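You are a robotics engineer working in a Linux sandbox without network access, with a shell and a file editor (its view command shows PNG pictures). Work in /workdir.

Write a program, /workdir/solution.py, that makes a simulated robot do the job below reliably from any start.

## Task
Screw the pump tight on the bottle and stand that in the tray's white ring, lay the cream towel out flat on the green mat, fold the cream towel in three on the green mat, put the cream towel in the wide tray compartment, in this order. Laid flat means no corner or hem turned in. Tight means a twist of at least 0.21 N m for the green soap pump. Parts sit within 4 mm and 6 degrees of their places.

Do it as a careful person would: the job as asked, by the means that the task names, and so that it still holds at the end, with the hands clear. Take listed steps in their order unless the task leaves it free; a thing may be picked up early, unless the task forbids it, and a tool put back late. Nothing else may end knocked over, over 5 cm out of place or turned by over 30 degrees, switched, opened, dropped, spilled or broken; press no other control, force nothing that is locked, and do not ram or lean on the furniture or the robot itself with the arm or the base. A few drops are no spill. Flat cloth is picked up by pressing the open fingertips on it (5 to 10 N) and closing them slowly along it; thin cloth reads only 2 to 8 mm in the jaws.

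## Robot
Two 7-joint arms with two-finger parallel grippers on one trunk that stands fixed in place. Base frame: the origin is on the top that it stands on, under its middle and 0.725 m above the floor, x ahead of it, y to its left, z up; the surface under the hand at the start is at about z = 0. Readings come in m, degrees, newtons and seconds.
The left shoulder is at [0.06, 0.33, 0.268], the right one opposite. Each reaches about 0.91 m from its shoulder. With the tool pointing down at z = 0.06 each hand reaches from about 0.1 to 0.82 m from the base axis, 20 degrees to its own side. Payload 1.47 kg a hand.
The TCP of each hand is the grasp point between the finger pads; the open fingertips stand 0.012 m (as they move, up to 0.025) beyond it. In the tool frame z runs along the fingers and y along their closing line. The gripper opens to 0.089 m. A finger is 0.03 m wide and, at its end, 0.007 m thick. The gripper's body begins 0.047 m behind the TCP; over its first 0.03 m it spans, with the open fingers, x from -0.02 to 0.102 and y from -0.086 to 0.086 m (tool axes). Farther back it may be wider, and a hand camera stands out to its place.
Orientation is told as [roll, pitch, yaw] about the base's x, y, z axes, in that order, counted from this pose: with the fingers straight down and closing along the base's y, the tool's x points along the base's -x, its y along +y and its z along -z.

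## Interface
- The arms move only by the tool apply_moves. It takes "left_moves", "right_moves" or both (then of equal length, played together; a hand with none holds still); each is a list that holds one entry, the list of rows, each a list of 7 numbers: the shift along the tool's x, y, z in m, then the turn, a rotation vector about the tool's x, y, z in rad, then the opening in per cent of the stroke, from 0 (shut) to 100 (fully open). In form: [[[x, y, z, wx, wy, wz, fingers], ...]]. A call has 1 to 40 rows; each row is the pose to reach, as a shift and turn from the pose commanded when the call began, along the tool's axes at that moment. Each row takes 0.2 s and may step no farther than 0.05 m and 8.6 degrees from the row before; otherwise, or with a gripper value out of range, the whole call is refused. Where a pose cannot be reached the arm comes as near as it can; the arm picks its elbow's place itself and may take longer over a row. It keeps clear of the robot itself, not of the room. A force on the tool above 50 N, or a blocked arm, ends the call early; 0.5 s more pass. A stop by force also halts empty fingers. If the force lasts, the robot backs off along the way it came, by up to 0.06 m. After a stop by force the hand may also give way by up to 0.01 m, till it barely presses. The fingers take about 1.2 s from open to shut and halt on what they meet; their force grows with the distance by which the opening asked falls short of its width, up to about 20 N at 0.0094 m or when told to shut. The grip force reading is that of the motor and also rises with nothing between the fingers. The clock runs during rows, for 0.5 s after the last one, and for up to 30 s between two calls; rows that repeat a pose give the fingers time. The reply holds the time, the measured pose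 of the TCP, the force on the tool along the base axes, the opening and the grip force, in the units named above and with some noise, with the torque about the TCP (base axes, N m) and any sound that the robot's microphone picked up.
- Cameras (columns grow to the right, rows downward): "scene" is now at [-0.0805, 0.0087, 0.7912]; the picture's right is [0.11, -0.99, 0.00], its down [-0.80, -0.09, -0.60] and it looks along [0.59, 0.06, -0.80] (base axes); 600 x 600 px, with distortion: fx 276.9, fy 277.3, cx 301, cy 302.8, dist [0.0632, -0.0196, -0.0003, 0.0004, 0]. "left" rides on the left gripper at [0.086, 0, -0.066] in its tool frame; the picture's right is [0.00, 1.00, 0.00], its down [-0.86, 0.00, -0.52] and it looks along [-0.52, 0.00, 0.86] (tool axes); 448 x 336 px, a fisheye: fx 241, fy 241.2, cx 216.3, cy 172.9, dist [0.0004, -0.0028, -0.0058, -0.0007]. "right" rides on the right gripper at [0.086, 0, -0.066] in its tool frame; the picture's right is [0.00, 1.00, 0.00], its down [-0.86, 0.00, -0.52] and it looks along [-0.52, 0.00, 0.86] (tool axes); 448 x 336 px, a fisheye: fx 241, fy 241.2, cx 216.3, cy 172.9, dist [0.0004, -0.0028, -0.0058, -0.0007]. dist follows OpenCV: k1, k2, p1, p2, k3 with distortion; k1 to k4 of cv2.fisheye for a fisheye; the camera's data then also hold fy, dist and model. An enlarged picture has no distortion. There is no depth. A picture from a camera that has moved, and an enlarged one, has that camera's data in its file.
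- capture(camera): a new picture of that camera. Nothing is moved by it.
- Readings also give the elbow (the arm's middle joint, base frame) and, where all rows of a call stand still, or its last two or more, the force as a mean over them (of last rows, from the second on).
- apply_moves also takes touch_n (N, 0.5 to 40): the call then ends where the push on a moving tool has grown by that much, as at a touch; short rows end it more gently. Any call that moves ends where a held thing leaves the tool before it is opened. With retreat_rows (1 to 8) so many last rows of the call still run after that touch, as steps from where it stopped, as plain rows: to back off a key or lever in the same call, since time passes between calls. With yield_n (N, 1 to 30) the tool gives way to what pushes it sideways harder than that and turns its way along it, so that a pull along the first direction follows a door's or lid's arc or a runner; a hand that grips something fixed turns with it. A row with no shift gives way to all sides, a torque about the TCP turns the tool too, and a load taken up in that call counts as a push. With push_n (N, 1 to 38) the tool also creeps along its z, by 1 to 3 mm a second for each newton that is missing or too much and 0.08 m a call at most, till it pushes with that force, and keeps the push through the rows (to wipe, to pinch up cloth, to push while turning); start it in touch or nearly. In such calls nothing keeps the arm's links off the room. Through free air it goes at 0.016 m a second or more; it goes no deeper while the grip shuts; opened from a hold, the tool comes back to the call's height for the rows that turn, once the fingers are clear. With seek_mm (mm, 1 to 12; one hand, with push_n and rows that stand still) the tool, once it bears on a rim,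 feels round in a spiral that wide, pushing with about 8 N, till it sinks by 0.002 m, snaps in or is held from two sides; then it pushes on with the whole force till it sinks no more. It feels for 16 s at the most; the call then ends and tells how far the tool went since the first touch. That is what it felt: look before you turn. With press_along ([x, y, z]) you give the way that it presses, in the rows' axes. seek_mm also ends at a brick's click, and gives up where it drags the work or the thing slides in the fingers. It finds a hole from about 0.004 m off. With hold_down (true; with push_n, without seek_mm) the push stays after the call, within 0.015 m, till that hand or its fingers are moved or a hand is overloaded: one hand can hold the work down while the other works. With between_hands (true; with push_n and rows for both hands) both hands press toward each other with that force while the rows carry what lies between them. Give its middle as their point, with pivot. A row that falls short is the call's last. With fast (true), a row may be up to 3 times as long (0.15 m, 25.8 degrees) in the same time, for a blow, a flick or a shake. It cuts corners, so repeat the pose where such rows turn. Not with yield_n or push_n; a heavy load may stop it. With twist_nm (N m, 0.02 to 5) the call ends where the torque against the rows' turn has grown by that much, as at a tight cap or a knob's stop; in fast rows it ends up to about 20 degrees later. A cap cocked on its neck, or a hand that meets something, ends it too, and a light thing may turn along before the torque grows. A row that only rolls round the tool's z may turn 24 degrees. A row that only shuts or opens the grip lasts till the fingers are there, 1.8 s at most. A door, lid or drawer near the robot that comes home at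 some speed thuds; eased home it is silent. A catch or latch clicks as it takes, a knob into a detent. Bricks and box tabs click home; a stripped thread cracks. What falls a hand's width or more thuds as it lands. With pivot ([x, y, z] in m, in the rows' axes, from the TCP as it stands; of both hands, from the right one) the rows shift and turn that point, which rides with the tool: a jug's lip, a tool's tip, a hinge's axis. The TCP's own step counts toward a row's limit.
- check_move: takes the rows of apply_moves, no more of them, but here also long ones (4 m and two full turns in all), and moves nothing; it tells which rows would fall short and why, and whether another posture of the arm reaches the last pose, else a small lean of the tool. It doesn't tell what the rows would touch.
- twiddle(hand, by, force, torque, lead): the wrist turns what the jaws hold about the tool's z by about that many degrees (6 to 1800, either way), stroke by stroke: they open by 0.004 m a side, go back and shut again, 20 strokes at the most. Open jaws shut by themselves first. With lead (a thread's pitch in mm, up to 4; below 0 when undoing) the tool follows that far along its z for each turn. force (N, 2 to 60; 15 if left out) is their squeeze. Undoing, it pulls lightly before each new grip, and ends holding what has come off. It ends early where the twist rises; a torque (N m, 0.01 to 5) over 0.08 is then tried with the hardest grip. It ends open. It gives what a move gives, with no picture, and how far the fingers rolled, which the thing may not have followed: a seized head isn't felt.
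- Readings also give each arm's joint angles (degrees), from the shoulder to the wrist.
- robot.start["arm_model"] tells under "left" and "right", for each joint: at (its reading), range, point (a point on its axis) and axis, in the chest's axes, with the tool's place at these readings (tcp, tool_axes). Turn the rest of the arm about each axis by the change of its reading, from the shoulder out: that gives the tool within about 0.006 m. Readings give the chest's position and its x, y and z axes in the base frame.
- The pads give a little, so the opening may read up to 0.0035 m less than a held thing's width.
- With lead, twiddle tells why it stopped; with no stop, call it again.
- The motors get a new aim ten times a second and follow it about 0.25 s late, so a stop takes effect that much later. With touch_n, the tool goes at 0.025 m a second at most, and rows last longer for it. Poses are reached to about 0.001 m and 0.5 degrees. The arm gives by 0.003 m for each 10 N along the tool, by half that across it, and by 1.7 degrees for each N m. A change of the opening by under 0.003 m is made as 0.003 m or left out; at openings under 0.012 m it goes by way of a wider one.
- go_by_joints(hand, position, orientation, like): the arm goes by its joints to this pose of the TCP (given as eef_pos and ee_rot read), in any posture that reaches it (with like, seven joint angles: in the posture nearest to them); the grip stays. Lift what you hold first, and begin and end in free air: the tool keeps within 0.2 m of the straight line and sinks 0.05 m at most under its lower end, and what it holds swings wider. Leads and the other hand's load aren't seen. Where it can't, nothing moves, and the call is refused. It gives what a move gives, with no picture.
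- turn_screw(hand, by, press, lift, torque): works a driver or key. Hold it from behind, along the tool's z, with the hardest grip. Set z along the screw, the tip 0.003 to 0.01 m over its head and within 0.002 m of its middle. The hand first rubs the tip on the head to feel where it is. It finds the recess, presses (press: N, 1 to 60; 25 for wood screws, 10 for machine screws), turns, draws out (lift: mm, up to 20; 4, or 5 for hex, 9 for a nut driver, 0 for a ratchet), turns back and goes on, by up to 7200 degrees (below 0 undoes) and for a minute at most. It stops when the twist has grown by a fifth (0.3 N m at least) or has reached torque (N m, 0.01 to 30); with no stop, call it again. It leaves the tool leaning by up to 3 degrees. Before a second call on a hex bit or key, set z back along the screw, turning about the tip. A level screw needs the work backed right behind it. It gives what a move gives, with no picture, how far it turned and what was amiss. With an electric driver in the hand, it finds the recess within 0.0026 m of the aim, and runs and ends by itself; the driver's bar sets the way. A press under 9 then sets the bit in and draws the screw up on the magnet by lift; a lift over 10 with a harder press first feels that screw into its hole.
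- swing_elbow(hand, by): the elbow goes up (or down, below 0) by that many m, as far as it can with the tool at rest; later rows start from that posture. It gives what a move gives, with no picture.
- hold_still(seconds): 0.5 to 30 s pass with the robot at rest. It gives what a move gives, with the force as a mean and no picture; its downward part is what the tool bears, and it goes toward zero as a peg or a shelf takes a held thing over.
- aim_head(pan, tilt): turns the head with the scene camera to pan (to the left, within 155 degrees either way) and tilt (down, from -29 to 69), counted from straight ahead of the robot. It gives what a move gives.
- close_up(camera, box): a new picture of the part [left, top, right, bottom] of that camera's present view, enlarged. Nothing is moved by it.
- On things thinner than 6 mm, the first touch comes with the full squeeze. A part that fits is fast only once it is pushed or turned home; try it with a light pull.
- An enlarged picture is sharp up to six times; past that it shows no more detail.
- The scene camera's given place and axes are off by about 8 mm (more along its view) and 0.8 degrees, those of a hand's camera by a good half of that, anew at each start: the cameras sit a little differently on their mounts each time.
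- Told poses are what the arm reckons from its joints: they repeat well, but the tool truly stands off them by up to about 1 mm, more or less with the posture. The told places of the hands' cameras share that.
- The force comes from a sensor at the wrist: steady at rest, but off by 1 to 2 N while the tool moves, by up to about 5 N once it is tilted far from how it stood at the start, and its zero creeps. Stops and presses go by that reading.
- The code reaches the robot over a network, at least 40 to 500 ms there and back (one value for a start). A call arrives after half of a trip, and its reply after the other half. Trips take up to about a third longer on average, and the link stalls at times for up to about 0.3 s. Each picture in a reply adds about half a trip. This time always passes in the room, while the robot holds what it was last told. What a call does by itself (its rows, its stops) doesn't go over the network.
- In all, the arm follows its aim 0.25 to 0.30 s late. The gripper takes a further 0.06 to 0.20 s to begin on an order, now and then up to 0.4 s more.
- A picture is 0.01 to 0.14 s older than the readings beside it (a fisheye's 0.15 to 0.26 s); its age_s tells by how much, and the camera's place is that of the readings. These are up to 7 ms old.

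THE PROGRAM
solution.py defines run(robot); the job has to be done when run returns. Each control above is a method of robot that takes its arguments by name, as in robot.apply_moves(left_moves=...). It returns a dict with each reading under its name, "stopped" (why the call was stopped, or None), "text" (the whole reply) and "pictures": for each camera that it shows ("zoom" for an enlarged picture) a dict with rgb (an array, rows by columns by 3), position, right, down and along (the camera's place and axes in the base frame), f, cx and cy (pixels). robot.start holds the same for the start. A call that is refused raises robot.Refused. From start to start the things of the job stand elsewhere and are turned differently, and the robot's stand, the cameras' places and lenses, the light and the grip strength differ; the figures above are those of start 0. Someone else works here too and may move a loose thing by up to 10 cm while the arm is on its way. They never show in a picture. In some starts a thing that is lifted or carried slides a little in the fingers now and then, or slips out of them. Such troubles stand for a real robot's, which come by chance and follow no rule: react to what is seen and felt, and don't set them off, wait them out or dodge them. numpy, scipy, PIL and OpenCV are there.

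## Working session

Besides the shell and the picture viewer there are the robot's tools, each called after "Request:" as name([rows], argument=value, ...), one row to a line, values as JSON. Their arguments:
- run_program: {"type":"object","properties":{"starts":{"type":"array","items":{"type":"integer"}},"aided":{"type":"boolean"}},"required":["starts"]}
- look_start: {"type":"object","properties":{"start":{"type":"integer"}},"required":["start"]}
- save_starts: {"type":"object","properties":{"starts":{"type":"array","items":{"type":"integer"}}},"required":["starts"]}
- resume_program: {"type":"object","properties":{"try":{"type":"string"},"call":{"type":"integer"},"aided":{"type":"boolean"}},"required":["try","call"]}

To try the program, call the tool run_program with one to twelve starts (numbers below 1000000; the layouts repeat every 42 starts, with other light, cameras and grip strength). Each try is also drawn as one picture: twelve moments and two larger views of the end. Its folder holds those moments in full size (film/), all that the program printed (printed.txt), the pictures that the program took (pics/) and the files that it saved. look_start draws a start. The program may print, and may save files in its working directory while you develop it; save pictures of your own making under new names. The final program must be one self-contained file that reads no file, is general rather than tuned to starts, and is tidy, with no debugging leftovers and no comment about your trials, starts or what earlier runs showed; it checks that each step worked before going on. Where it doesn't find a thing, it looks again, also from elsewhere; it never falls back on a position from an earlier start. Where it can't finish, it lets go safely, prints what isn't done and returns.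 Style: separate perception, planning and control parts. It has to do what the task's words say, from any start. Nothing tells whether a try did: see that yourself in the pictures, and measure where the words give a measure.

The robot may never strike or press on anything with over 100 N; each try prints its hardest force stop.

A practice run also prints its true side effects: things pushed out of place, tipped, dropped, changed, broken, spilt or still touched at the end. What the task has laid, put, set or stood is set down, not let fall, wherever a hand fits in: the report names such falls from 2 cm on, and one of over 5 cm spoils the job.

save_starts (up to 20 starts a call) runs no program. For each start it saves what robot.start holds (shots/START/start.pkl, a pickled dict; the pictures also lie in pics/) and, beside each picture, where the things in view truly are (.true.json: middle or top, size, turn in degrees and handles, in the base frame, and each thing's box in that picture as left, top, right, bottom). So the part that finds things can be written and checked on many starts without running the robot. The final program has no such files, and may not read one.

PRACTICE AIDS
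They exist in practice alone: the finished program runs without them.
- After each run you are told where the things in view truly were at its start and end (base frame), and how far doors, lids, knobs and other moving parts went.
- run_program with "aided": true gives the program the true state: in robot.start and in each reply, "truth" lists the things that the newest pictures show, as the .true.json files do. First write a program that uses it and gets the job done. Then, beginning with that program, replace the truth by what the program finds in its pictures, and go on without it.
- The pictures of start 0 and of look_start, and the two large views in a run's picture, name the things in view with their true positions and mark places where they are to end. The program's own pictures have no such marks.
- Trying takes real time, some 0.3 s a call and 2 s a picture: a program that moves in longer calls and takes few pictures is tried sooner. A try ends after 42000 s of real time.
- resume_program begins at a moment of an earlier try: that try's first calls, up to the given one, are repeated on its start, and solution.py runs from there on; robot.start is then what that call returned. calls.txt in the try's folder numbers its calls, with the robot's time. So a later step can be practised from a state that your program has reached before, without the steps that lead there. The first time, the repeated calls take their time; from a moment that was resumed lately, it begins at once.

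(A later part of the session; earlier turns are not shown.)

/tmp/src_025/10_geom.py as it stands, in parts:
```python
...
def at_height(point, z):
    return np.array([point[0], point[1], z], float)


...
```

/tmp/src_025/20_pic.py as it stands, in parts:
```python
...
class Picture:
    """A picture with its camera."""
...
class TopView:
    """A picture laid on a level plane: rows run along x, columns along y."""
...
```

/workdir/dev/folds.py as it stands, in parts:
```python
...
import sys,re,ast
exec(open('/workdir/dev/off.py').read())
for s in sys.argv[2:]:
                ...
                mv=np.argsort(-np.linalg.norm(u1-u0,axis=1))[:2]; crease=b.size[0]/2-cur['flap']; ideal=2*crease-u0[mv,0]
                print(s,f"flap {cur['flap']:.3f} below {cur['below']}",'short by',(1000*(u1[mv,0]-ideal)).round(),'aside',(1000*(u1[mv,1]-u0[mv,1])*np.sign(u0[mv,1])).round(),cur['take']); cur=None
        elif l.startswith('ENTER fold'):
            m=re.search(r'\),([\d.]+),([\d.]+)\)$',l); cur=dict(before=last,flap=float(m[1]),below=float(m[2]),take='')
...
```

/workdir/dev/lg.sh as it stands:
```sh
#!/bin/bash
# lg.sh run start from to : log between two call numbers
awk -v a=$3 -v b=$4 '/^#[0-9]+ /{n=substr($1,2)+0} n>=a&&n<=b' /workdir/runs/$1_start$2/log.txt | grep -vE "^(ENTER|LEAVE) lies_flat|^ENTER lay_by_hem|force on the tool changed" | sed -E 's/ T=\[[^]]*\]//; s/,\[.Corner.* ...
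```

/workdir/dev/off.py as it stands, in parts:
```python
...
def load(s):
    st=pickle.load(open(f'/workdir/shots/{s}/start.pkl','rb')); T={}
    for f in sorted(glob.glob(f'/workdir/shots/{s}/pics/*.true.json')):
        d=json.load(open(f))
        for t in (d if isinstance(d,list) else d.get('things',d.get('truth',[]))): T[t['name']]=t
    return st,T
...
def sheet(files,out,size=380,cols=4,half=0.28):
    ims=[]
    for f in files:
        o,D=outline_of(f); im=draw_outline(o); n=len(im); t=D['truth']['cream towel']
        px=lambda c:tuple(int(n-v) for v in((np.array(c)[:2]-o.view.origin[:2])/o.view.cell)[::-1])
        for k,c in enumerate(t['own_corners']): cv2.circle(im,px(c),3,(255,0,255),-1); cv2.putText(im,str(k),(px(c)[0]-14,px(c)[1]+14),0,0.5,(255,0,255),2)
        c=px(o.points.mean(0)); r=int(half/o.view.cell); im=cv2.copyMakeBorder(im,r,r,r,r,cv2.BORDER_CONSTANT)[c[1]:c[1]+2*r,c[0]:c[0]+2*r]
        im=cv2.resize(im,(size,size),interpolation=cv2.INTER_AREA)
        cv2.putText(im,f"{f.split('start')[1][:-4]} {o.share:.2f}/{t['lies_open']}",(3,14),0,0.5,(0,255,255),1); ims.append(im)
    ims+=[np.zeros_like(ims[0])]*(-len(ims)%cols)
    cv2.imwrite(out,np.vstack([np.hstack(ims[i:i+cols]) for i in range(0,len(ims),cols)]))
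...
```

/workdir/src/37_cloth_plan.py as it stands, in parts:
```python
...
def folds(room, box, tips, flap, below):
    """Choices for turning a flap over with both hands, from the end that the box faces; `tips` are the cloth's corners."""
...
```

```bash
cd /workdir && dev/lg.sh 025 167 221 262 330 | grep -vE "^   towel"; dev/lg.sh 025 143 135 159 260 | grep -vE "^   towel"
```

```text
#221 close_up {'camera': 'scene', 'box': [178, 212, 400, 434]}
LOOK 221 Outline(area=0.99 Box([ 0.1876 -0.017 ],90.1,[0.4131 0.2549]) short=0.0090 folds=0 hems [(L, 1.5), (s, 1.6), (s, 1.6), (L, 1.8)]
ENTER fold ((Box([ 0.1876 -0.017 ],90.1,[0.4131 0.2549]),Box([ 0.1876 -0.017 ],270.1,[0.4131 0.2549])),0.1393,0.006)
TAKE {'right': ([0.101, -0.207], 89, 90, 25, 0.036), 'left': ([0.292, -0.21], 89, 270, -25, 0.036)} merit -0.6 end {'left': ([0.319, 0.053, 0.122], [-48.0, 17.0, -19.0]), 'right': ([0.128, 0.05, 0.122], [48.0, -17.0, 161.0])}
#222 go_by  t=482.5 r [0.11,-0.2067,0.1245] r=[-0.2,-25.1,179.3] F=[0.2,-0.7,0.6] g=0.0441/0.1
#223 go_by  t=484.6 l [0.567,-0.0231,0.3888] r=[-22.2,10.9,84.0] F=[0.0,-0.1,0.1] g=0.0441/0.1
#224 go_by  t=487.5 l [0.3009,-0.2099,0.1249] r=[0.0,25.1,-0.9] F=[0.2,0.0,-0.1] g=0.0441/0.1
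#225 check_move every row is in reach
#226 close_up {'camera': 'scene', 'box': [178, 212, 400, 434]}
#227 apply  t=490.3 l [0.2996,-0.2089,0.0587] r=[0.1,25.1,-0.9] F=[0.0,0.2,-0.5] g=0.0359/0.0
#227 apply  t=490.3 r [0.1098,-0.2071,0.0596] r=[0.2,-25.0,178.8] F=[-0.1,-1.0,0.8] g=0.0359/0.2
#228 apply {'touch_n': 3} t=491.5 r [0.1101,-0.2077,0.0558] r=[0.1,-24.9,178.8] F=[0.2,-0.3,0.7] g=0.0359/0.0
      >> ["right hand out of reach, approached as far as the arm can: row 2 (row 2: the arm would meet the robot's body; short by 0.003 m and 0.0 degrees)"]
#229 apply {'touch_n': 3} t=494.1 l [0.3016,-0.2101,0.0315] r=[0.1,25.1,-0.8] F=[-0.3,0.1,1.8] g=0.0359/0.9
#230 apply {'push_n': 8} t=495.7 r [0.1102,-0.208,0.0505] r=[0.1,-24.9,178.8] F=[0.0,-0.7,0.5] g=0.0359/0.0
      >> ["right hand out of reach, approached as far as the arm can: row 3 (row 3: the arm would meet the robot's body; short by 0.0 m and 0.0 degrees)"]
#231 apply {'push_n': 8} t=499.5 l [0.3018,-0.2099,0.0311] r=[0.1,24.5,-0.6] F=[-0.1,2.5,7.7] g=0.004/27.4
#232 apply  t=501.1 l [0.3009,-0.2105,0.0349] r=[0.0,24.6,-0.7] F=[0.1,0.1,0.0] g=0.004/27.7
#232 apply  t=501.1 r [0.1101,-0.2081,0.0588] r=[0.1,-24.8,178.8] F=[0.4,-0.6,0.4] g=0.0/23.0
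RAISE fold Mishap('the fingers closed on nothing')
ENTER free_hands ()
#233 apply  t=502.9 l [0.3009,-0.2105,0.0349] r=[0.0,24.6,-0.7] F=[-0.3,0.0,-0.4] g=0.0441/0.0
#233 apply  t=502.9 r [0.11,-0.2082,0.0587] r=[0.1,-24.9,178.8] F=[0.3,-0.7,0.2] g=0.0441/0.0
#234 apply  t=504.5 l [0.3009,-0.2104,0.1152] r=[0.0,24.6,-0.7] F=[-0.1,-0.3,0.2] g=0.0441/0.0
#234 apply  t=504.5 r [0.1103,-0.2081,0.1383] r=[0.0,-24.8,178.8] F=[0.1,-1.1,0.3] g=0.0441/0.2
LEAVE free_hands None
#235 go_by  t=506.7 l [0.5721,-0.0184,0.3888] r=[-22.2,11.5,84.1] F=[0.0,-0.5,0.2] g=0.0441/0.1
#236 go_by  t=509.0 l [0.4966,0.3309,0.7406] r=[0.4,72.0,-179.5] F=[-0.3,-0.4,0.2] g=0.0441/0.2
#237 go_by  t=512.2 r [0.496,-0.3292,0.7396] r=[0.0,72.0,179.9] F=[0.2,0.2,1.8] g=0.0441/0.0
#238 close_up {'camera': 'scene', 'box': [178, 212, 400, 434]}
LOOK 238 Outline(area=0.99 Box([ 0.1893 -0.022 ],88.6,[0.4098 0.2569]) short=0.0105 folds=0 hems [(s, 1.4), (L, 1.7), (L, 1.7), (s, 1.7)]
ENTER fold ((Box([ 0.1893 -0.022 ],88.6,[0.4098 0.2569]),Box([ 0.1893 -0.022 ],268.6,[0.4098 0.2569])),0.1393,0.006)
TAKE {'left': ([0.274, -0.214], 88, 290, -25, 0.036), 'right': ([0.08, -0.208], 88, 110, 25, 0.036)} merit 0.9 end {'left': ([0.306, 0.013, 0.133], [-0.0, 25.0, 18.0]), 'right': ([0.111, 0.016, 0.133], [-0.0, -25.0, -162.0])}
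#239 go_by  t=517.7 l [0.5654,-0.0052,0.4185] r=[-23.2,22.3,91.8] F=[0.2,-0.5,0.1] g=0.0441/0.0
#240 go_by  t=519.7 l [0.2822,-0.2115,0.124] r=[0.1,24.7,18.1] F=[-0.2,-0.2,-0.3] g=0.0441/0.1
#241 go_by  t=522.4 r [0.0881,-0.2049,0.3596] r=[0.1,-24.8,-162.0] F=[0.3,-0.9,0.5] g=0.0441/0.0
#242 go_by  t=525.0 r [0.088,-0.2048,0.1247] r=[0.0,-25.2,-161.9] F=[0.1,-0.7,0.5] g=0.0441/0.1
#243 check_move every row is in reach
#244 close_up {'camera': 'scene', 'box': [178, 212, 400, 434]}
#245 apply  t=527.5 l [0.2811,-0.2117,0.0594] r=[0.0,25.5,17.8] F=[-0.2,-0.1,-0.1] g=0.0359/0.1
#245 apply  t=527.5 r [0.0877,-0.2043,0.0595] r=[0.0,-24.9,-161.7] F=[0.3,-1.1,0.8] g=0.0359/0.1
#246 apply {'touch_n': 3} t=530.1 l [0.2826,-0.2114,0.0323] r=[-0.2,25.0,18.2] F=[0.3,-0.4,1.7] g=0.0359/0.2
#247 apply {'touch_n': 3} t=533.1 r [0.0882,-0.2047,0.0313] r=[0.0,-24.7,-161.7] F=[0.7,-0.9,3.0] g=0.0363/0.2
#248 apply {'push_n': 8} t=540.9 l [0.2826,-0.2129,0.0314] r=[-0.7,24.9,18.0] F=[-1.2,0.1,8.4] g=0.0044/7.9
#249 apply {'push_n': 8} t=544.2 r [0.0887,-0.2046,0.0316] r=[-0.1,-24.6,-161.8] F=[2.0,-2.8,8.4] g=0.0044/17.3
#250 apply  t=545.8 l [0.2821,-0.2112,0.0346] r=[-0.3,24.9,18.2] F=[-0.4,-0.2,0.3] g=0.0044/7.5
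#250 apply  t=545.8 r [0.0876,-0.2051,0.0374] r=[0.3,-24.9,-162.0] F=[0.6,-1.0,0.3] g=0.0036/28.3
#251 apply  t=550.8 l [0.2947,-0.0002,0.0531] r=[-1.8,19.5,16.4] F=[-8.7,-3.7,33.6] g=0.004/7.4
#251 apply  t=550.8 r [0.0975,0.0125,0.0395] r=[-0.6,-24.6,-161.7] F=[4.9,-1.1,4.4] g=0.0036/28.0
#252 apply  t=553.2 l [0.296,-0.0002,0.0531] r=[-2.1,19.1,16.5] F=[-6.3,-3.8,32.4] g=0.0225/0.0
#252 apply  t=553.2 r [0.0981,0.0128,0.0401] r=[-0.5,-24.5,-161.7] F=[0.2,-0.8,0.4] g=0.0229/0.1
#253 apply  t=556.4 l [0.3076,0.02,0.1139] r=[2.6,31.0,20.2] F=[0.3,-0.4,0.2] g=0.0221/0.0
#253 apply  t=556.4 r [0.1087,0.0155,0.1306] r=[0.2,-25.2,-162.1] F=[0.1,-1.1,-0.1] g=0.0229/0.1
LEAVE fold Box([ 0.1893 -0.022 ],268.6,[0.4098 0.2569])
#254 go_by  t=558.2 l [0.3074,0.0194,0.3594] r=[2.3,30.9,20.0] F=[0.1,-0.2,0.2] g=0.0221/0.0
#255 go_by  t=561.6 l [0.4964,0.3299,0.7403] r=[-0.1,72.1,-180.0] F=[-0.3,-0.9,-0.2] g=0.0221/0.0
#256 go_by  t=563.9 r [0.4442,-0.0175,0.3843] r=[-16.8,22.1,-172.0] F=[-0.1,-0.6,1.0] g=0.0229/0.0
#257 go_by  t=565.5 r [0.494,-0.3293,0.7401] r=[0.1,72.2,-179.6] F=[-0.2,0.3,1.4] g=0.0229/0.1
#258 close_up {'camera': 'scene', 'box': [178, 212, 400, 434]}
LOOK 258 Outline(area=0.66 Box([0.1938 0.0415],88.7,[0.2674 0.2616]) short=0.0779 folds=1 hems [(s, 4.7), (s, 4.7), (s, 4.8), (s, 4.9)]
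#259 close_up {'camera': 'scene', 'box': [209, 261, 331, 383]}
ENTER fold ((Box([0.1938 0.0415],448.7,[0.2674 0.2616])),0.1281,0.012)
TAKE {'left': ([0.086, 0.163], -92, 270, 25, 0.036), 'right': ([0.284, 0.157], -92, 90, -25, 0.036)} merit 4.2 end {'left': ([0.109, -0.034, 0.139], [0.0, -25.0, 178.0]), 'right': ([0.307, -0.037, 0.139], [0.0, 25.0, -2.0])}
#260 go_by  t=570.7 l [0.3705,0.1137,0.3804] r=[15.4,21.6,175.7] F=[-0.1,-0.4,-0.1] g=0.0221/0.0
#261 go_by  t=573.2 l [0.0954,0.1619,0.1251] r=[0.2,-25.0,178.1] F=[-0.1,-0.4,-0.2] g=0.0221/0.1
#262 go_by  t=575.4 r [0.5543,-0.0237,0.4196] r=[23.0,19.2,-85.5] F=[-0.4,0.0,0.8] g=0.0229/0.0
#135 go_by  t=290.4 l [0.2666,0.0707,0.1194] r=[0.0,-0.1,-151.2] F=[-0.6,-0.4,0.1] g=0.044/0.1
#136 check_move every row is in reach
#137 close_up {'camera': 'scene', 'box': [195, 217, 404, 425]}
#138 apply  t=293.4 l [0.2677,0.0708,0.0559] r=[-0.1,0.0,-151.1] F=[-0.4,-0.1,0.6] g=0.0707/0.0
#139 apply {'touch_n': 3} t=296.6 l [0.268,0.0707,0.0181] r=[0.0,0.0,-151.1] F=[-0.7,0.2,1.9] g=0.0713/0.3
#140 apply {'push_n': 8} t=302.2 l [0.2681,0.07,0.0248] r=[0.2,0.0,-151.1] F=[-0.2,-0.4,5.2] g=0.0043/27.7
#141 apply  t=303.4 l [0.2673,0.0703,0.03] r=[0.0,0.0,-151.2] F=[-0.5,-0.1,0.1] g=0.0043/28.0
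#142 apply  t=309.0 l [0.179,-0.0744,0.5178] r=[10.3,-22.9,-98.2] F=[-0.5,-0.9,-0.3] g=0.0043/27.6
#143 apply  t=315.2 l [0.2184,0.1999,0.2174] r=[-21.8,6.2,-96.9] F=[-0.3,0.3,0.1] g=0.0041/27.9
#144 close_up {'camera': 'scene', 'box': [196, 214, 403, 422]}
TAKE {'right': ([0.184, -0.055], 105, 180, 0, 0.071)} merit 10.1 end {'left': ([0.312, 0.176, 0.032], [-22.0, 5.0, -99.0]), 'right': ([0.269, -0.226, 0.032], [-22.0, -1.0, -76.0])}
#145 go_by  t=319.1 r [0.4456,-0.0678,0.4011] r=[15.1,33.1,-121.5] F=[-0.4,0.7,-0.3] g=0.0888/0.2
#146 go_by  t=321.7 r [0.1842,-0.0546,0.12] r=[-0.1,0.0,-74.9] F=[-0.3,0.8,-0.2] g=0.0888/0.0
#147 apply  t=323.4 r [0.1834,-0.0554,0.0552] r=[-0.1,0.0,-74.3] F=[-0.3,0.7,-0.6] g=0.0707/0.0
#148 apply {'touch_n': 3} t=326.5 r [0.1841,-0.0546,0.0215] r=[0.0,0.2,-74.3] F=[-0.6,1.4,1.6] g=0.0707/0.4
#149 apply {'push_n': 8} t=332.5 r [0.1845,-0.0527,0.0268] r=[0.2,0.3,-74.5] F=[0.1,1.1,6.5] g=0.0049/27.9
#150 apply  t=333.7 r [0.183,-0.0549,0.0307] r=[0.0,-0.2,-74.4] F=[-0.4,0.6,-0.4] g=0.0049/27.8
LAY Box([ 0.189  -0.0151],84.0,[0.48 0.22]) 86>84 span 0.410 onward -6
#151 apply  t=338.5 l [0.0711,0.1622,0.2674] r=[-18.3,13.7,-99.9] F=[-0.1,0.4,-0.1] g=0.0043/27.6
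#151 apply  t=338.5 r [0.0346,-0.1622,0.2678] r=[-17.4,-13.7,-74.1] F=[-0.1,0.7,-0.9] g=0.0043/28.0
ENTER stretch (0.41)
#152 apply {'touch_n': 3} t=341.2 l [0.074,0.1965,0.2675] r=[-18.3,13.7,-99.9] F=[-0.3,0.1,0.1] g=0.0043/27.7
#152 apply {'touch_n': 3} t=341.2 r [0.0312,-0.1966,0.2683] r=[-17.4,-13.7,-74.1] F=[-0.6,0.9,-0.8] g=0.0043/27.8
LEAVE stretch 0.4096
#153 apply  t=347.2 l [0.3179,0.1743,0.0605] r=[-21.4,5.3,-98.6] F=[-0.4,0.3,0.3] g=0.0041/28.3
#153 apply  t=347.2 r [0.2721,-0.2263,0.0575] r=[-22.4,-1.2,-76.0] F=[-0.4,0.7,-0.7] g=0.0043/27.9
#154 apply  t=348.7 l [0.3118,0.1748,0.0325] r=[-22.1,4.8,-98.6] F=[-0.1,0.5,0.6] g=0.0041/27.8
#154 apply  t=348.7 r [0.2693,-0.2253,0.0324] r=[-22.6,-0.7,-76.0] F=[-0.2,0.7,-0.1] g=0.0043/27.4
#155 apply  t=350.5 l [0.3115,0.1749,0.0328] r=[-22.1,4.8,-98.6] F=[-1.0,0.5,1.6] g=0.044/0.1
#155 apply  t=350.5 r [0.2673,-0.226,0.0331] r=[-22.7,-0.7,-76.0] F=[-3.9,0.2,3.5] g=0.0448/0.0
#156 apply  t=352.3 l [0.3112,0.1745,0.1118] r=[-22.1,4.8,-98.6] F=[-0.1,0.5,0.1] g=0.044/0.1
#156 apply  t=352.3 r [0.2692,-0.2255,0.1123] r=[-22.5,-0.7,-76.1] F=[-0.2,0.8,-0.5] g=0.0443/0.1
LEAVE lay_by_diagonal Corner([ 0.1901 -0.0791],in=105,ang=88,f=0.5)
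#157 go_by  t=355.7 l [0.4961,0.3303,0.7413] r=[0.7,71.9,-179.3] F=[-1.6,-1.3,1.1] g=0.044/0.1
#158 go_by  t=359.1 r [0.4965,-0.3303,0.7398] r=[-0.3,72.1,179.8] F=[-0.5,0.9,-0.6] g=0.0443/0.1
#159 close_up {'camera': 'scene', 'box': [195, 217, 404, 425]}
LOOK 159 Outline(area=0.50 Box([ 0.2093 -0.0188],81.9,[0.3669 0.1539]) short=0.0921 folds=0 hems [(True, 1.4), (s, 8.0), (s, 9.0)]
TAKE {'left': ([0.321, 0.171], -121, 0, 0, 0.071), 'right': ([0.125, -0.14], -34, 270, 25, 0.036)} merit 8.5 end {'left': ([0.248, 0.192, 0.032], [-22.0, -2.0, -117.0]), 'right': ([0.059, -0.119, 0.032], [-2.0, -22.0, -120.0])}
```

```bash
cd /workdir && cat > dev/zoom.py <<'EOF'
# zoom.py out run:start:n ... : enlarged top views
import sys
exec(open('/workdir/dev/off.py').read())
T=[]
for a in sys.argv[2:]:
    r,s,n=a.split(':'); D=pickle.load(open(f'/workdir/runs/{r}_start{s}/c{int(n):03d}.pkl','rb')); p=Picture(D['pic'],D['cast']); t=D['truth']['cream towel']; C=np.array(t['own_corners']); c=at_height(t['centre'],0); size=480
    v=TopView(p,c,0.26,0.52/size,0.004); im=np.ascontiguousarray(np.clip(v.colours*190/np.percentile(v.colours,93),0,255).astype(np.uint8)[::-1,::-1,::-1][:size,:size])
    for k,q in enumerate(C):
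        u=(q[:2]-c[:2])/0.52*size; cv2.circle(im,(int(size/2-u[1]),int(size/2-u[0])),2,[(0,0,255),(0,255,0),(255,0,0),(0,255,255)][k],-1)
    cv2.putText(im,f"{s}#{n} {t['lies_open']} z {C[:,2]}",(2,14),0,0.5,(255,255,255),1); T.append(im)
while len(T)%4: T.append(0*T[0])
cv2.imwrite(sys.argv[1],np.vstack([np.hstack(T[i:i+4]) for i in range(0,len(T),4)]))
EOF
python3 dev/zoom.py /tmp/z.png 025:131:182 025:131:201 025:131:224 025:131:243 025:131:310 025:131:333 025:131:352 025:131:371 025:162:183 025:162:202 025:162:225 025:162:262; grep -E "^(LOOK|TAKE|LAY|LEAVE stretch)" runs/025_start131/log.txt | sed -E 's/,\[.Corner.*\]\) Box/ Box/; s/np.False_/s/g; s/np.True_/L/g; s/ end .*//' | cut -c1-200 | head -48
```

```text
LOOK 121 Outline(area=0.32 Box([ 0.1359 -0.0725],51.9,[0.228  0.1538]) short=0.1322 folds=0 hems []
LOOK 134 Outline(area=0.32 Box([ 0.1363 -0.0724],52.0,[0.2288 0.1545]) short=0.1321 folds=0 hems []
TAKE {'right': ([0.164, -0.079], 81, 180, 0, 0.071)} merit 10.1
LAY Box([ 0.2111 -0.0077],89.9,[0.48 0.22]) 81>90 span 0.410 onward -0
LEAVE stretch 0.4099
LOOK 160 Outline(area=0.55 Box([ 0.2479 -0.0082],87.9,[0.3663 0.1684]) short=0.1145 folds=0 hems [(True, 1.1), (s, 6.3), (s, 8.9)]
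TAKE {'left': ([0.336, 0.187], -119, 0, 0, 0.071), 'right': ([0.166, -0.112], -32, 270, 0, 0.036)} merit 8.1
LAY Box([ 0.1923 -0.014 ],89.9,[0.418 0.257]) 58>90 span 0.369 onward 180
LEAVE stretch 0.3605
LOOK 182 Outline(area=0.90 Box([ 0.1792 -0.0271],92.9,[0.3958 0.2472]) short=0.0399 folds=0 hems [(s, 2.1), (L, 2.8), (L, 4.2)]
TAKE {'left': ([0.245, 0.166], -172, 270, 0, 0.036), 'right': ([0.294, -0.203], -172, 90, 0, 0.036)} merit 9.2
LAY Box([ 0.1923 -0.014 ],89.9,[0.418 0.257]) 98>90 span 0.377 onward -0
LEAVE stretch 0.3793
LOOK 201 Outline(area=0.99 Box([ 0.1968 -0.0127],90.0,[0.4118 0.2574]) short=0.0159 folds=0 hems [(s, 1.5), (L, 1.8), (L, 2.9), (s, 3.2)]
TAKE {'left': ([0.089, 0.177], 0, 90, 25, 0.036), 'right': ([0.093, -0.195], 36, 180, 25, 0.071)} merit 5.9
LAY Box([ 0.1923 -0.014 ],89.9,[0.418 0.257]) 90>90 span 0.377 onward 180
LEAVE stretch 0.3652
LOOK 224 Outline(area=0.97 Box([ 0.1901 -0.0211],89.8,[0.4073 0.2543]) short=0.0149 folds=0 hems [(s, 1.2), (L, 1.6), (L, 1.7), (s, 1.8)]
TAKE {'left': ([0.3, 0.163], 178, 270, 0, 0.036), 'right': ([0.289, -0.211], 178, 90, 0, 0.036)} merit 9.6
LAY Box([ 0.1923 -0.014 ],89.9,[0.418 0.257]) 88>90 span 0.379 onward -0
LEAVE stretch 0.3767
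LOOK 243 Outline(area=0.99 Box([ 0.1961 -0.0136],90.0,[0.4115 0.2572]) short=0.0199 folds=0 hems [(s, 1.6), (L, 1.6), (s, 3.6), (L, 3.7)]
TAKE {'left': ([0.184, 0.071], -69, 180, 0, 0.071)} merit 10.3
LAY Box([ 0.2111 -0.0077],89.9,[0.48 0.22]) 96>90 span 0.410 onward -0
LEAVE stretch 0.4104
LOOK 268 Outline(area=0.57 Box([ 0.2296 -0.004 ],82.5,[0.3839 0.1656]) short=0.1035 folds=0 hems [(True, 0.8), (s, 5.6), (s, 6.5)]
TAKE {'left': ([0.331, 0.195], -117, 0, 0, 0.071), 'right': ([0.125, -0.105], -36, 270, 0, 0.036)} merit 8.7
LAY Box([ 0.1923 -0.014 ],89.9,[0.418 0.257]) 54>90 span 0.369 onward 180
LEAVE stretch 0.3801
LOOK 291 Outline(area=0.89 Box([ 0.1817 -0.0194],92.1,[0.397  0.2469]) short=0.0444 folds=0 hems [(s, 1.5), (L, 2.2), (L, 3.5)]
TAKE {'left': ([0.243, 0.174], -172, 270, 0, 0.036), 'right': ([0.297, -0.197], -172, 90, 0, 0.036)} merit 9.2
LAY Box([ 0.1923 -0.014 ],89.9,[0.418 0.257]) 98>90 span 0.380 onward -0
LEAVE stretch 0.3814
LOOK 310 Outline(area=0.98 Box([ 0.1964 -0.0123],89.9,[0.4101 0.2575]) short=0.0303 folds=0 hems [(s, 1.5), (L, 1.6), (L, 3.8), (s, 5.1)]
TAKE {'left': ([0.091, 0.178], 4, 90, 25, 0.036), 'right': ([0.117, -0.197], 68, 180, 25, 0.071)} merit 5.9
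LAY Box([ 0.1923 -0.014 ],89.9,[0.418 0.257]) 94>90 span 0.381 onward 180
LEAVE stretch 0.3777
LOOK 333 Outline(area=0.94 Box([ 0.1741 -0.0228],86.5,[0.4085 0.2489]) short=0.0284 folds=0 hems [(s, 1.3), (L, 1.8), (L, 2.0), (s, 4.8)]
TAKE {'left': ([0.296, 0.155], 173, 270, 0, 0.036), 'right': ([0.248, -0.218], 173, 90, 25, 0.036)} merit 8.8
LAY Box([ 0.1923 -0.014 ],89.9,[0.418 0.257]) 83>90 span 0.381 onward -0
LEAVE stretch 0.3819
LOOK 352 Outline(area=0.92 Box([ 0.1995 -0.0181],90.9,[0.4093 0.2396]) short=0.0267 folds=0 hems [(s, 1.3), (L, 2.2), (L, 3.5), (L, 3.6), (s, 6.1), (s, 7.8)]
TAKE {'left': ([0.317, 0.169], 178, 270, 0, 0.036), 'right': ([0.302, -0.205], 178, 90, 0, 0.036)} merit 9.8
LAY Box([ 0.1923 -0.014 ],89.9,[0.418 0.257]) 88>90 span 0.379 onward -0
LEAVE stretch 0.3856
LOOK 371 Outline(area=0.90 Box([ 0.1997 -0.0193],93.1,[0.4138 0.2322]) short=0.0232 folds=0 hems [(L, 1.5), (s, 2.1), (L, 2.5), (s, 3.9)]
TAKE {'right': ([0.206, -0.084], 105, 180, 0, 0.071)} merit 10.3
LAY Box([ 0.2111 -0.0077],89.9,[0.48 0.22]) 90>90 span 0.410 onward -0
```

View /tmp/z.png

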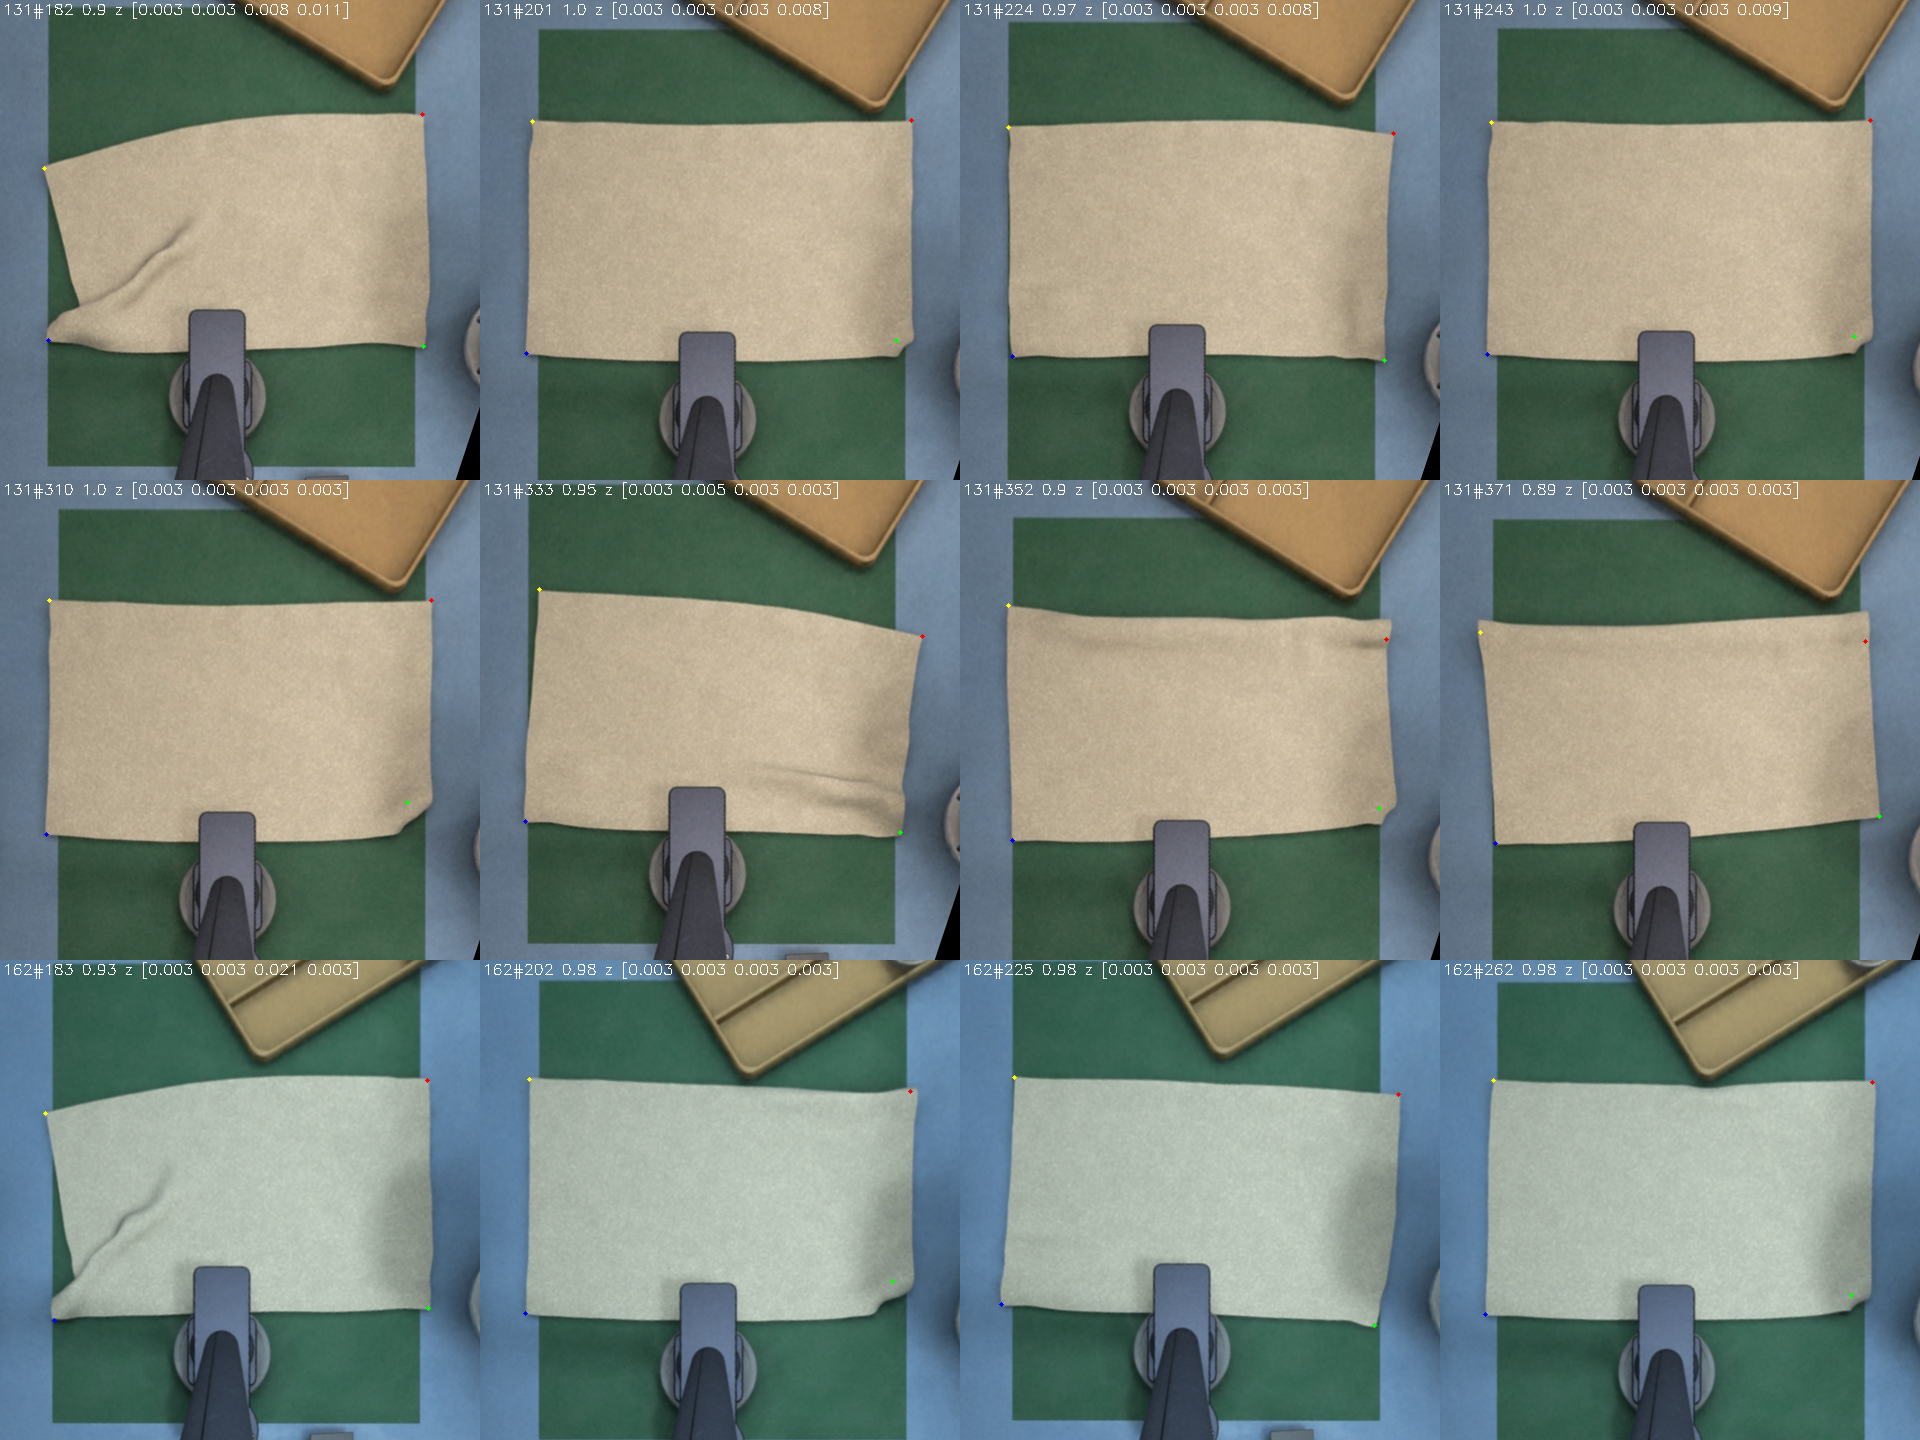

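```bash
cd /workdir && python3 - <<'EOF'
import re
s=open('dev/folds.py').read()
s=s.replace("""cur['take']); cur=None
        elif l.startswith('ENTER""","""'len',f'{b.size[0]:.3f}','u0',(1000*np.sort(u0[:,0])).round(),'u1',(1000*u1[np.argsort(u0[:,0]),0]).round(),'T45' if '48.0' in cur['take'] or '45.0' in cur['take'] else ''); cur=None
        elif l.startswith('ENTER""")
open('/tmp/f2.py','w').write(s)
EOF
python3 /tmp/f2.py 025 131 143 145 153 162 154 126 137 127 128 136 167 | grep flap; grep -h "^LOOK.*folds=[12]" runs/025_start*/log.txt | sed -E 's/.*\) Box\(\[[^]]*\],[^,]*,(\[[^]]*\]).*(folds=.).*/\2 \1/' | sort | tr '\n' ' '
```

```text
131 flap 0.139 below 0.006 short by [23.  5.] aside [7. 2.] len 0.406 u0 [-205. -198.  202.  211.] u1 [-177. -194.  -70.  -61.] 
131 flap 0.121 below 0.012 short by [17. 15.] aside [-4. -0.] len 0.260 u0 [  6.   8. 125. 130.] u1 [  4.  -7. -92. -96.] 
143 flap 0.139 below 0.006 short by [ 5. 15.] aside [-1.  2.] len 0.411 u0 [-209. -206.  203.  204.] u1 [-195. -191.  -66.  -57.] 
143 flap 0.128 below 0.012 short by [16. 12.] aside [-2.  1.] len 0.267 u0 [ -4.   8. 130. 138.] u1 [  -5.   -6. -106. -111.] 
145 flap 0.139 below 0.006 short by [7. 5.] aside [-4. 25.] len 0.416 u0 [-211. -209.  204.  206.] u1 [-187. -191.  -62.  -63.] 
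145 flap 0.125 below 0.012 short by [17. 19.] aside [-7.  1.] len 0.265 u0 [  1.   9. 130. 134.] u1 [  -1.   -4.  -97. -103.] 
153 flap 0.139 below 0.006 short by [-16.  15.] aside [-8.  3.] len 0.413 u0 [-206. -203.  198.  209.] u1 [-185. -201.  -80.  -59.] 
153 flap 0.126 below 0.012 short by [15. 31.] aside [-5. -0.] len 0.266 u0 [  4.  10. 130. 131.] u1 [  12.   -4.  -86. -103.] 
162 flap 0.139 below 0.006 short by [ 2. 14.] aside [-1.  2.] len 0.412 u0 [-209. -206.  204.  207.] u1 [-190. -184.  -56.  -73.] 
162 flap 0.123 below 0.012 short by [22. 20.] aside [-4. -4.] len 0.263 u0 [ -1.  15. 127. 132.] u1 [  5.   4. -91. -94.] 
154 flap 0.139 below 0.006 short by [5. 4.] aside [ 1. -1.] len 0.411 u0 [-209. -207.  203.  204.] u1 [-197. -198.  -66.  -67.] T45
154 flap 0.127 below 0.012 short by [12. 19.] aside [-4. -5.] len 0.266 u0 [  7.   7. 138. 138.] u1 [  -5.   -8. -113. -106.] 
126 flap 0.139 below 0.006 short by [ 8. 15.] aside [-6.  2.] len 0.413 u0 [-209. -204.  205.  206.] u1 [-188. -196.  -63.  -57.] T45
126 flap 0.126 below 0.012 short by [17. 15.] aside [-0.  0.] len 0.266 u0 [ -3.   8. 133. 136.] u1 [   5.   -2. -106. -106.] 
137 flap 0.139 below 0.006 short by [12. 25.] aside [-3.  2.] len 0.414 u0 [-210. -203.  206.  210.] u1 [-195. -192.  -59.  -49.] T45
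137 flap 0.134 below 0.012 short by [ 7. 12.] aside [-3. -1.] len 0.273 u0 [ -9.  -2. 134. 134.] u1 [ -13.  -10. -116. -121.] 
127 flap 0.139 below 0.006 short by [ 1. 16.] aside [1. 1.] len 0.413 u0 [-211. -206.  205.  207.] u1 [-190. -183.  -69.  -57.] 
127 flap 0.124 below 0.012 short by [22. 21.] aside [-4. -1.] len 0.264 u0 [  2.  11. 129. 132.] u1 [  4.   1. -93. -96.] 
128 flap 0.139 below 0.006 short by [8. 7.] aside [-0.  0.] len 0.409 u0 [-210. -209.  199.  204.] u1 [-197. -194.  -62.  -66.] 
128 flap 0.123 below 0.012 short by [15. 16.] aside [-2. -0.] len 0.263 u0 [  1.   8. 135. 136.] u1 [  -4.   -1. -105. -103.] 
136 flap 0.139 below 0.006 short by [-0. 16.] aside [-4.  5.] len 0.413 u0 [-209. -205.  202.  209.] u1 [-179. -194.  -67.  -58.] 
136 flap 0.126 below 0.012 short by [13. 17.] aside [-4.  2.] len 0.265 u0 [  5.   6. 126. 133.] u1 [  -3.   -6.  -95. -106.] 
167 flap 0.139 below 0.006 short by [-5.  5.] aside [-3.  3.] len 0.410 u0 [-207. -203.  202.  204.] u1 [-196. -196.  -76.  -68.] 
167 flap 0.128 below 0.012 short by [17. 20.] aside [-2.  0.] len 0.267 u0 [  4.  13. 132. 133.] u1 [  -2.   -3. -102. -104.] 
folds=1 [0.2603 0.2575] folds=1 [0.2627 0.2586] folds=1 [0.2627 0.2603] folds=1 [0.2636 0.2591] folds=1 [0.2646 0.2598] folds=1 [0.2654 0.2588] folds=1 [0.2655 0.2577] folds=1 [0.2655 0.2593] folds=1 [0.2661 0.259 ] folds=1 [0.267  0.2621] folds=1 [0.2674 0.2616] folds=1 [0.2733 0.261 ] folds=2 [0.2542 0.141 ] folds=2 [0.2574 0.1381] folds=2 [0.26   0.1407] folds=2 [0.2613 0.142 ] folds=2 [0.2617 0.1325] folds=2 [0.262  0.1429] folds=2 [0.2623 0.1343] folds=2 [0.2637 0.1399] folds=2 [0.2638 0.1373] folds=2 [0.2642 0.1351] folds=2 [0.2643 0.1373] folds=2 [0.2647 0.1398] folds=2 [0.2647 0.1412] folds=2 [0.2648 0.1415] folds=2 [0.2648 0.1479] folds=2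 [0.2649 0.1574] folds=2 [0.2656 0.1356] folds=2 [0.2666 0.1395] folds=2 [0.2667 0.142 ] folds=2 [0.2668 0.1349] folds=2 [0.2683 0.1373] folds=2 [0.2717 0.1329] folds=2 [0.2738 0.1353] folds=2 [0.277  0.1415] folds=2 [0.2851 0.1348] 
```

```bash
cd /workdir && python3 - <<'EOF'
exec(open('/workdir/dev/off.py').read())
T=[]
for s in (131,143,145,153,162,127,136,167):
    fs=sorted(glob.glob(f'runs/025_start{s}/c*.pkl')); 
    for f in fs:
        D=pickle.load(open(f,'rb'))
        if D['camera']=='scene' and D['pic']['rgb'].shape[0]==600 and D['pic'].get('dist') is not None: break
    p=Picture(D['pic'],D['cast']); v=TopView(p,[0.45,0],0.55,0.0025); im=np.ascontiguousarray(np.clip(v.colours*200/np.percentile(v.colours,95),0,255).astype(np.uint8)[::-1,::-1,::-1])
    for x in (0.7,0.8,0.9): r=int((1.0-x)/0.0025); cv2.line(im,(0,r),(30,r),(0,0,255),1); cv2.putText(im,str(x),(32,r),0,0.4,(0,0,255),1)
    cv2.putText(im,str(s),(2,430),0,0.6,(0,255,255),2); T.append(im)
cv2.imwrite('/tmp/b.png',np.vstack([np.hstack(T[:4]),np.hstack(T[4:])]))
EOF
```

```text
(no output)
```

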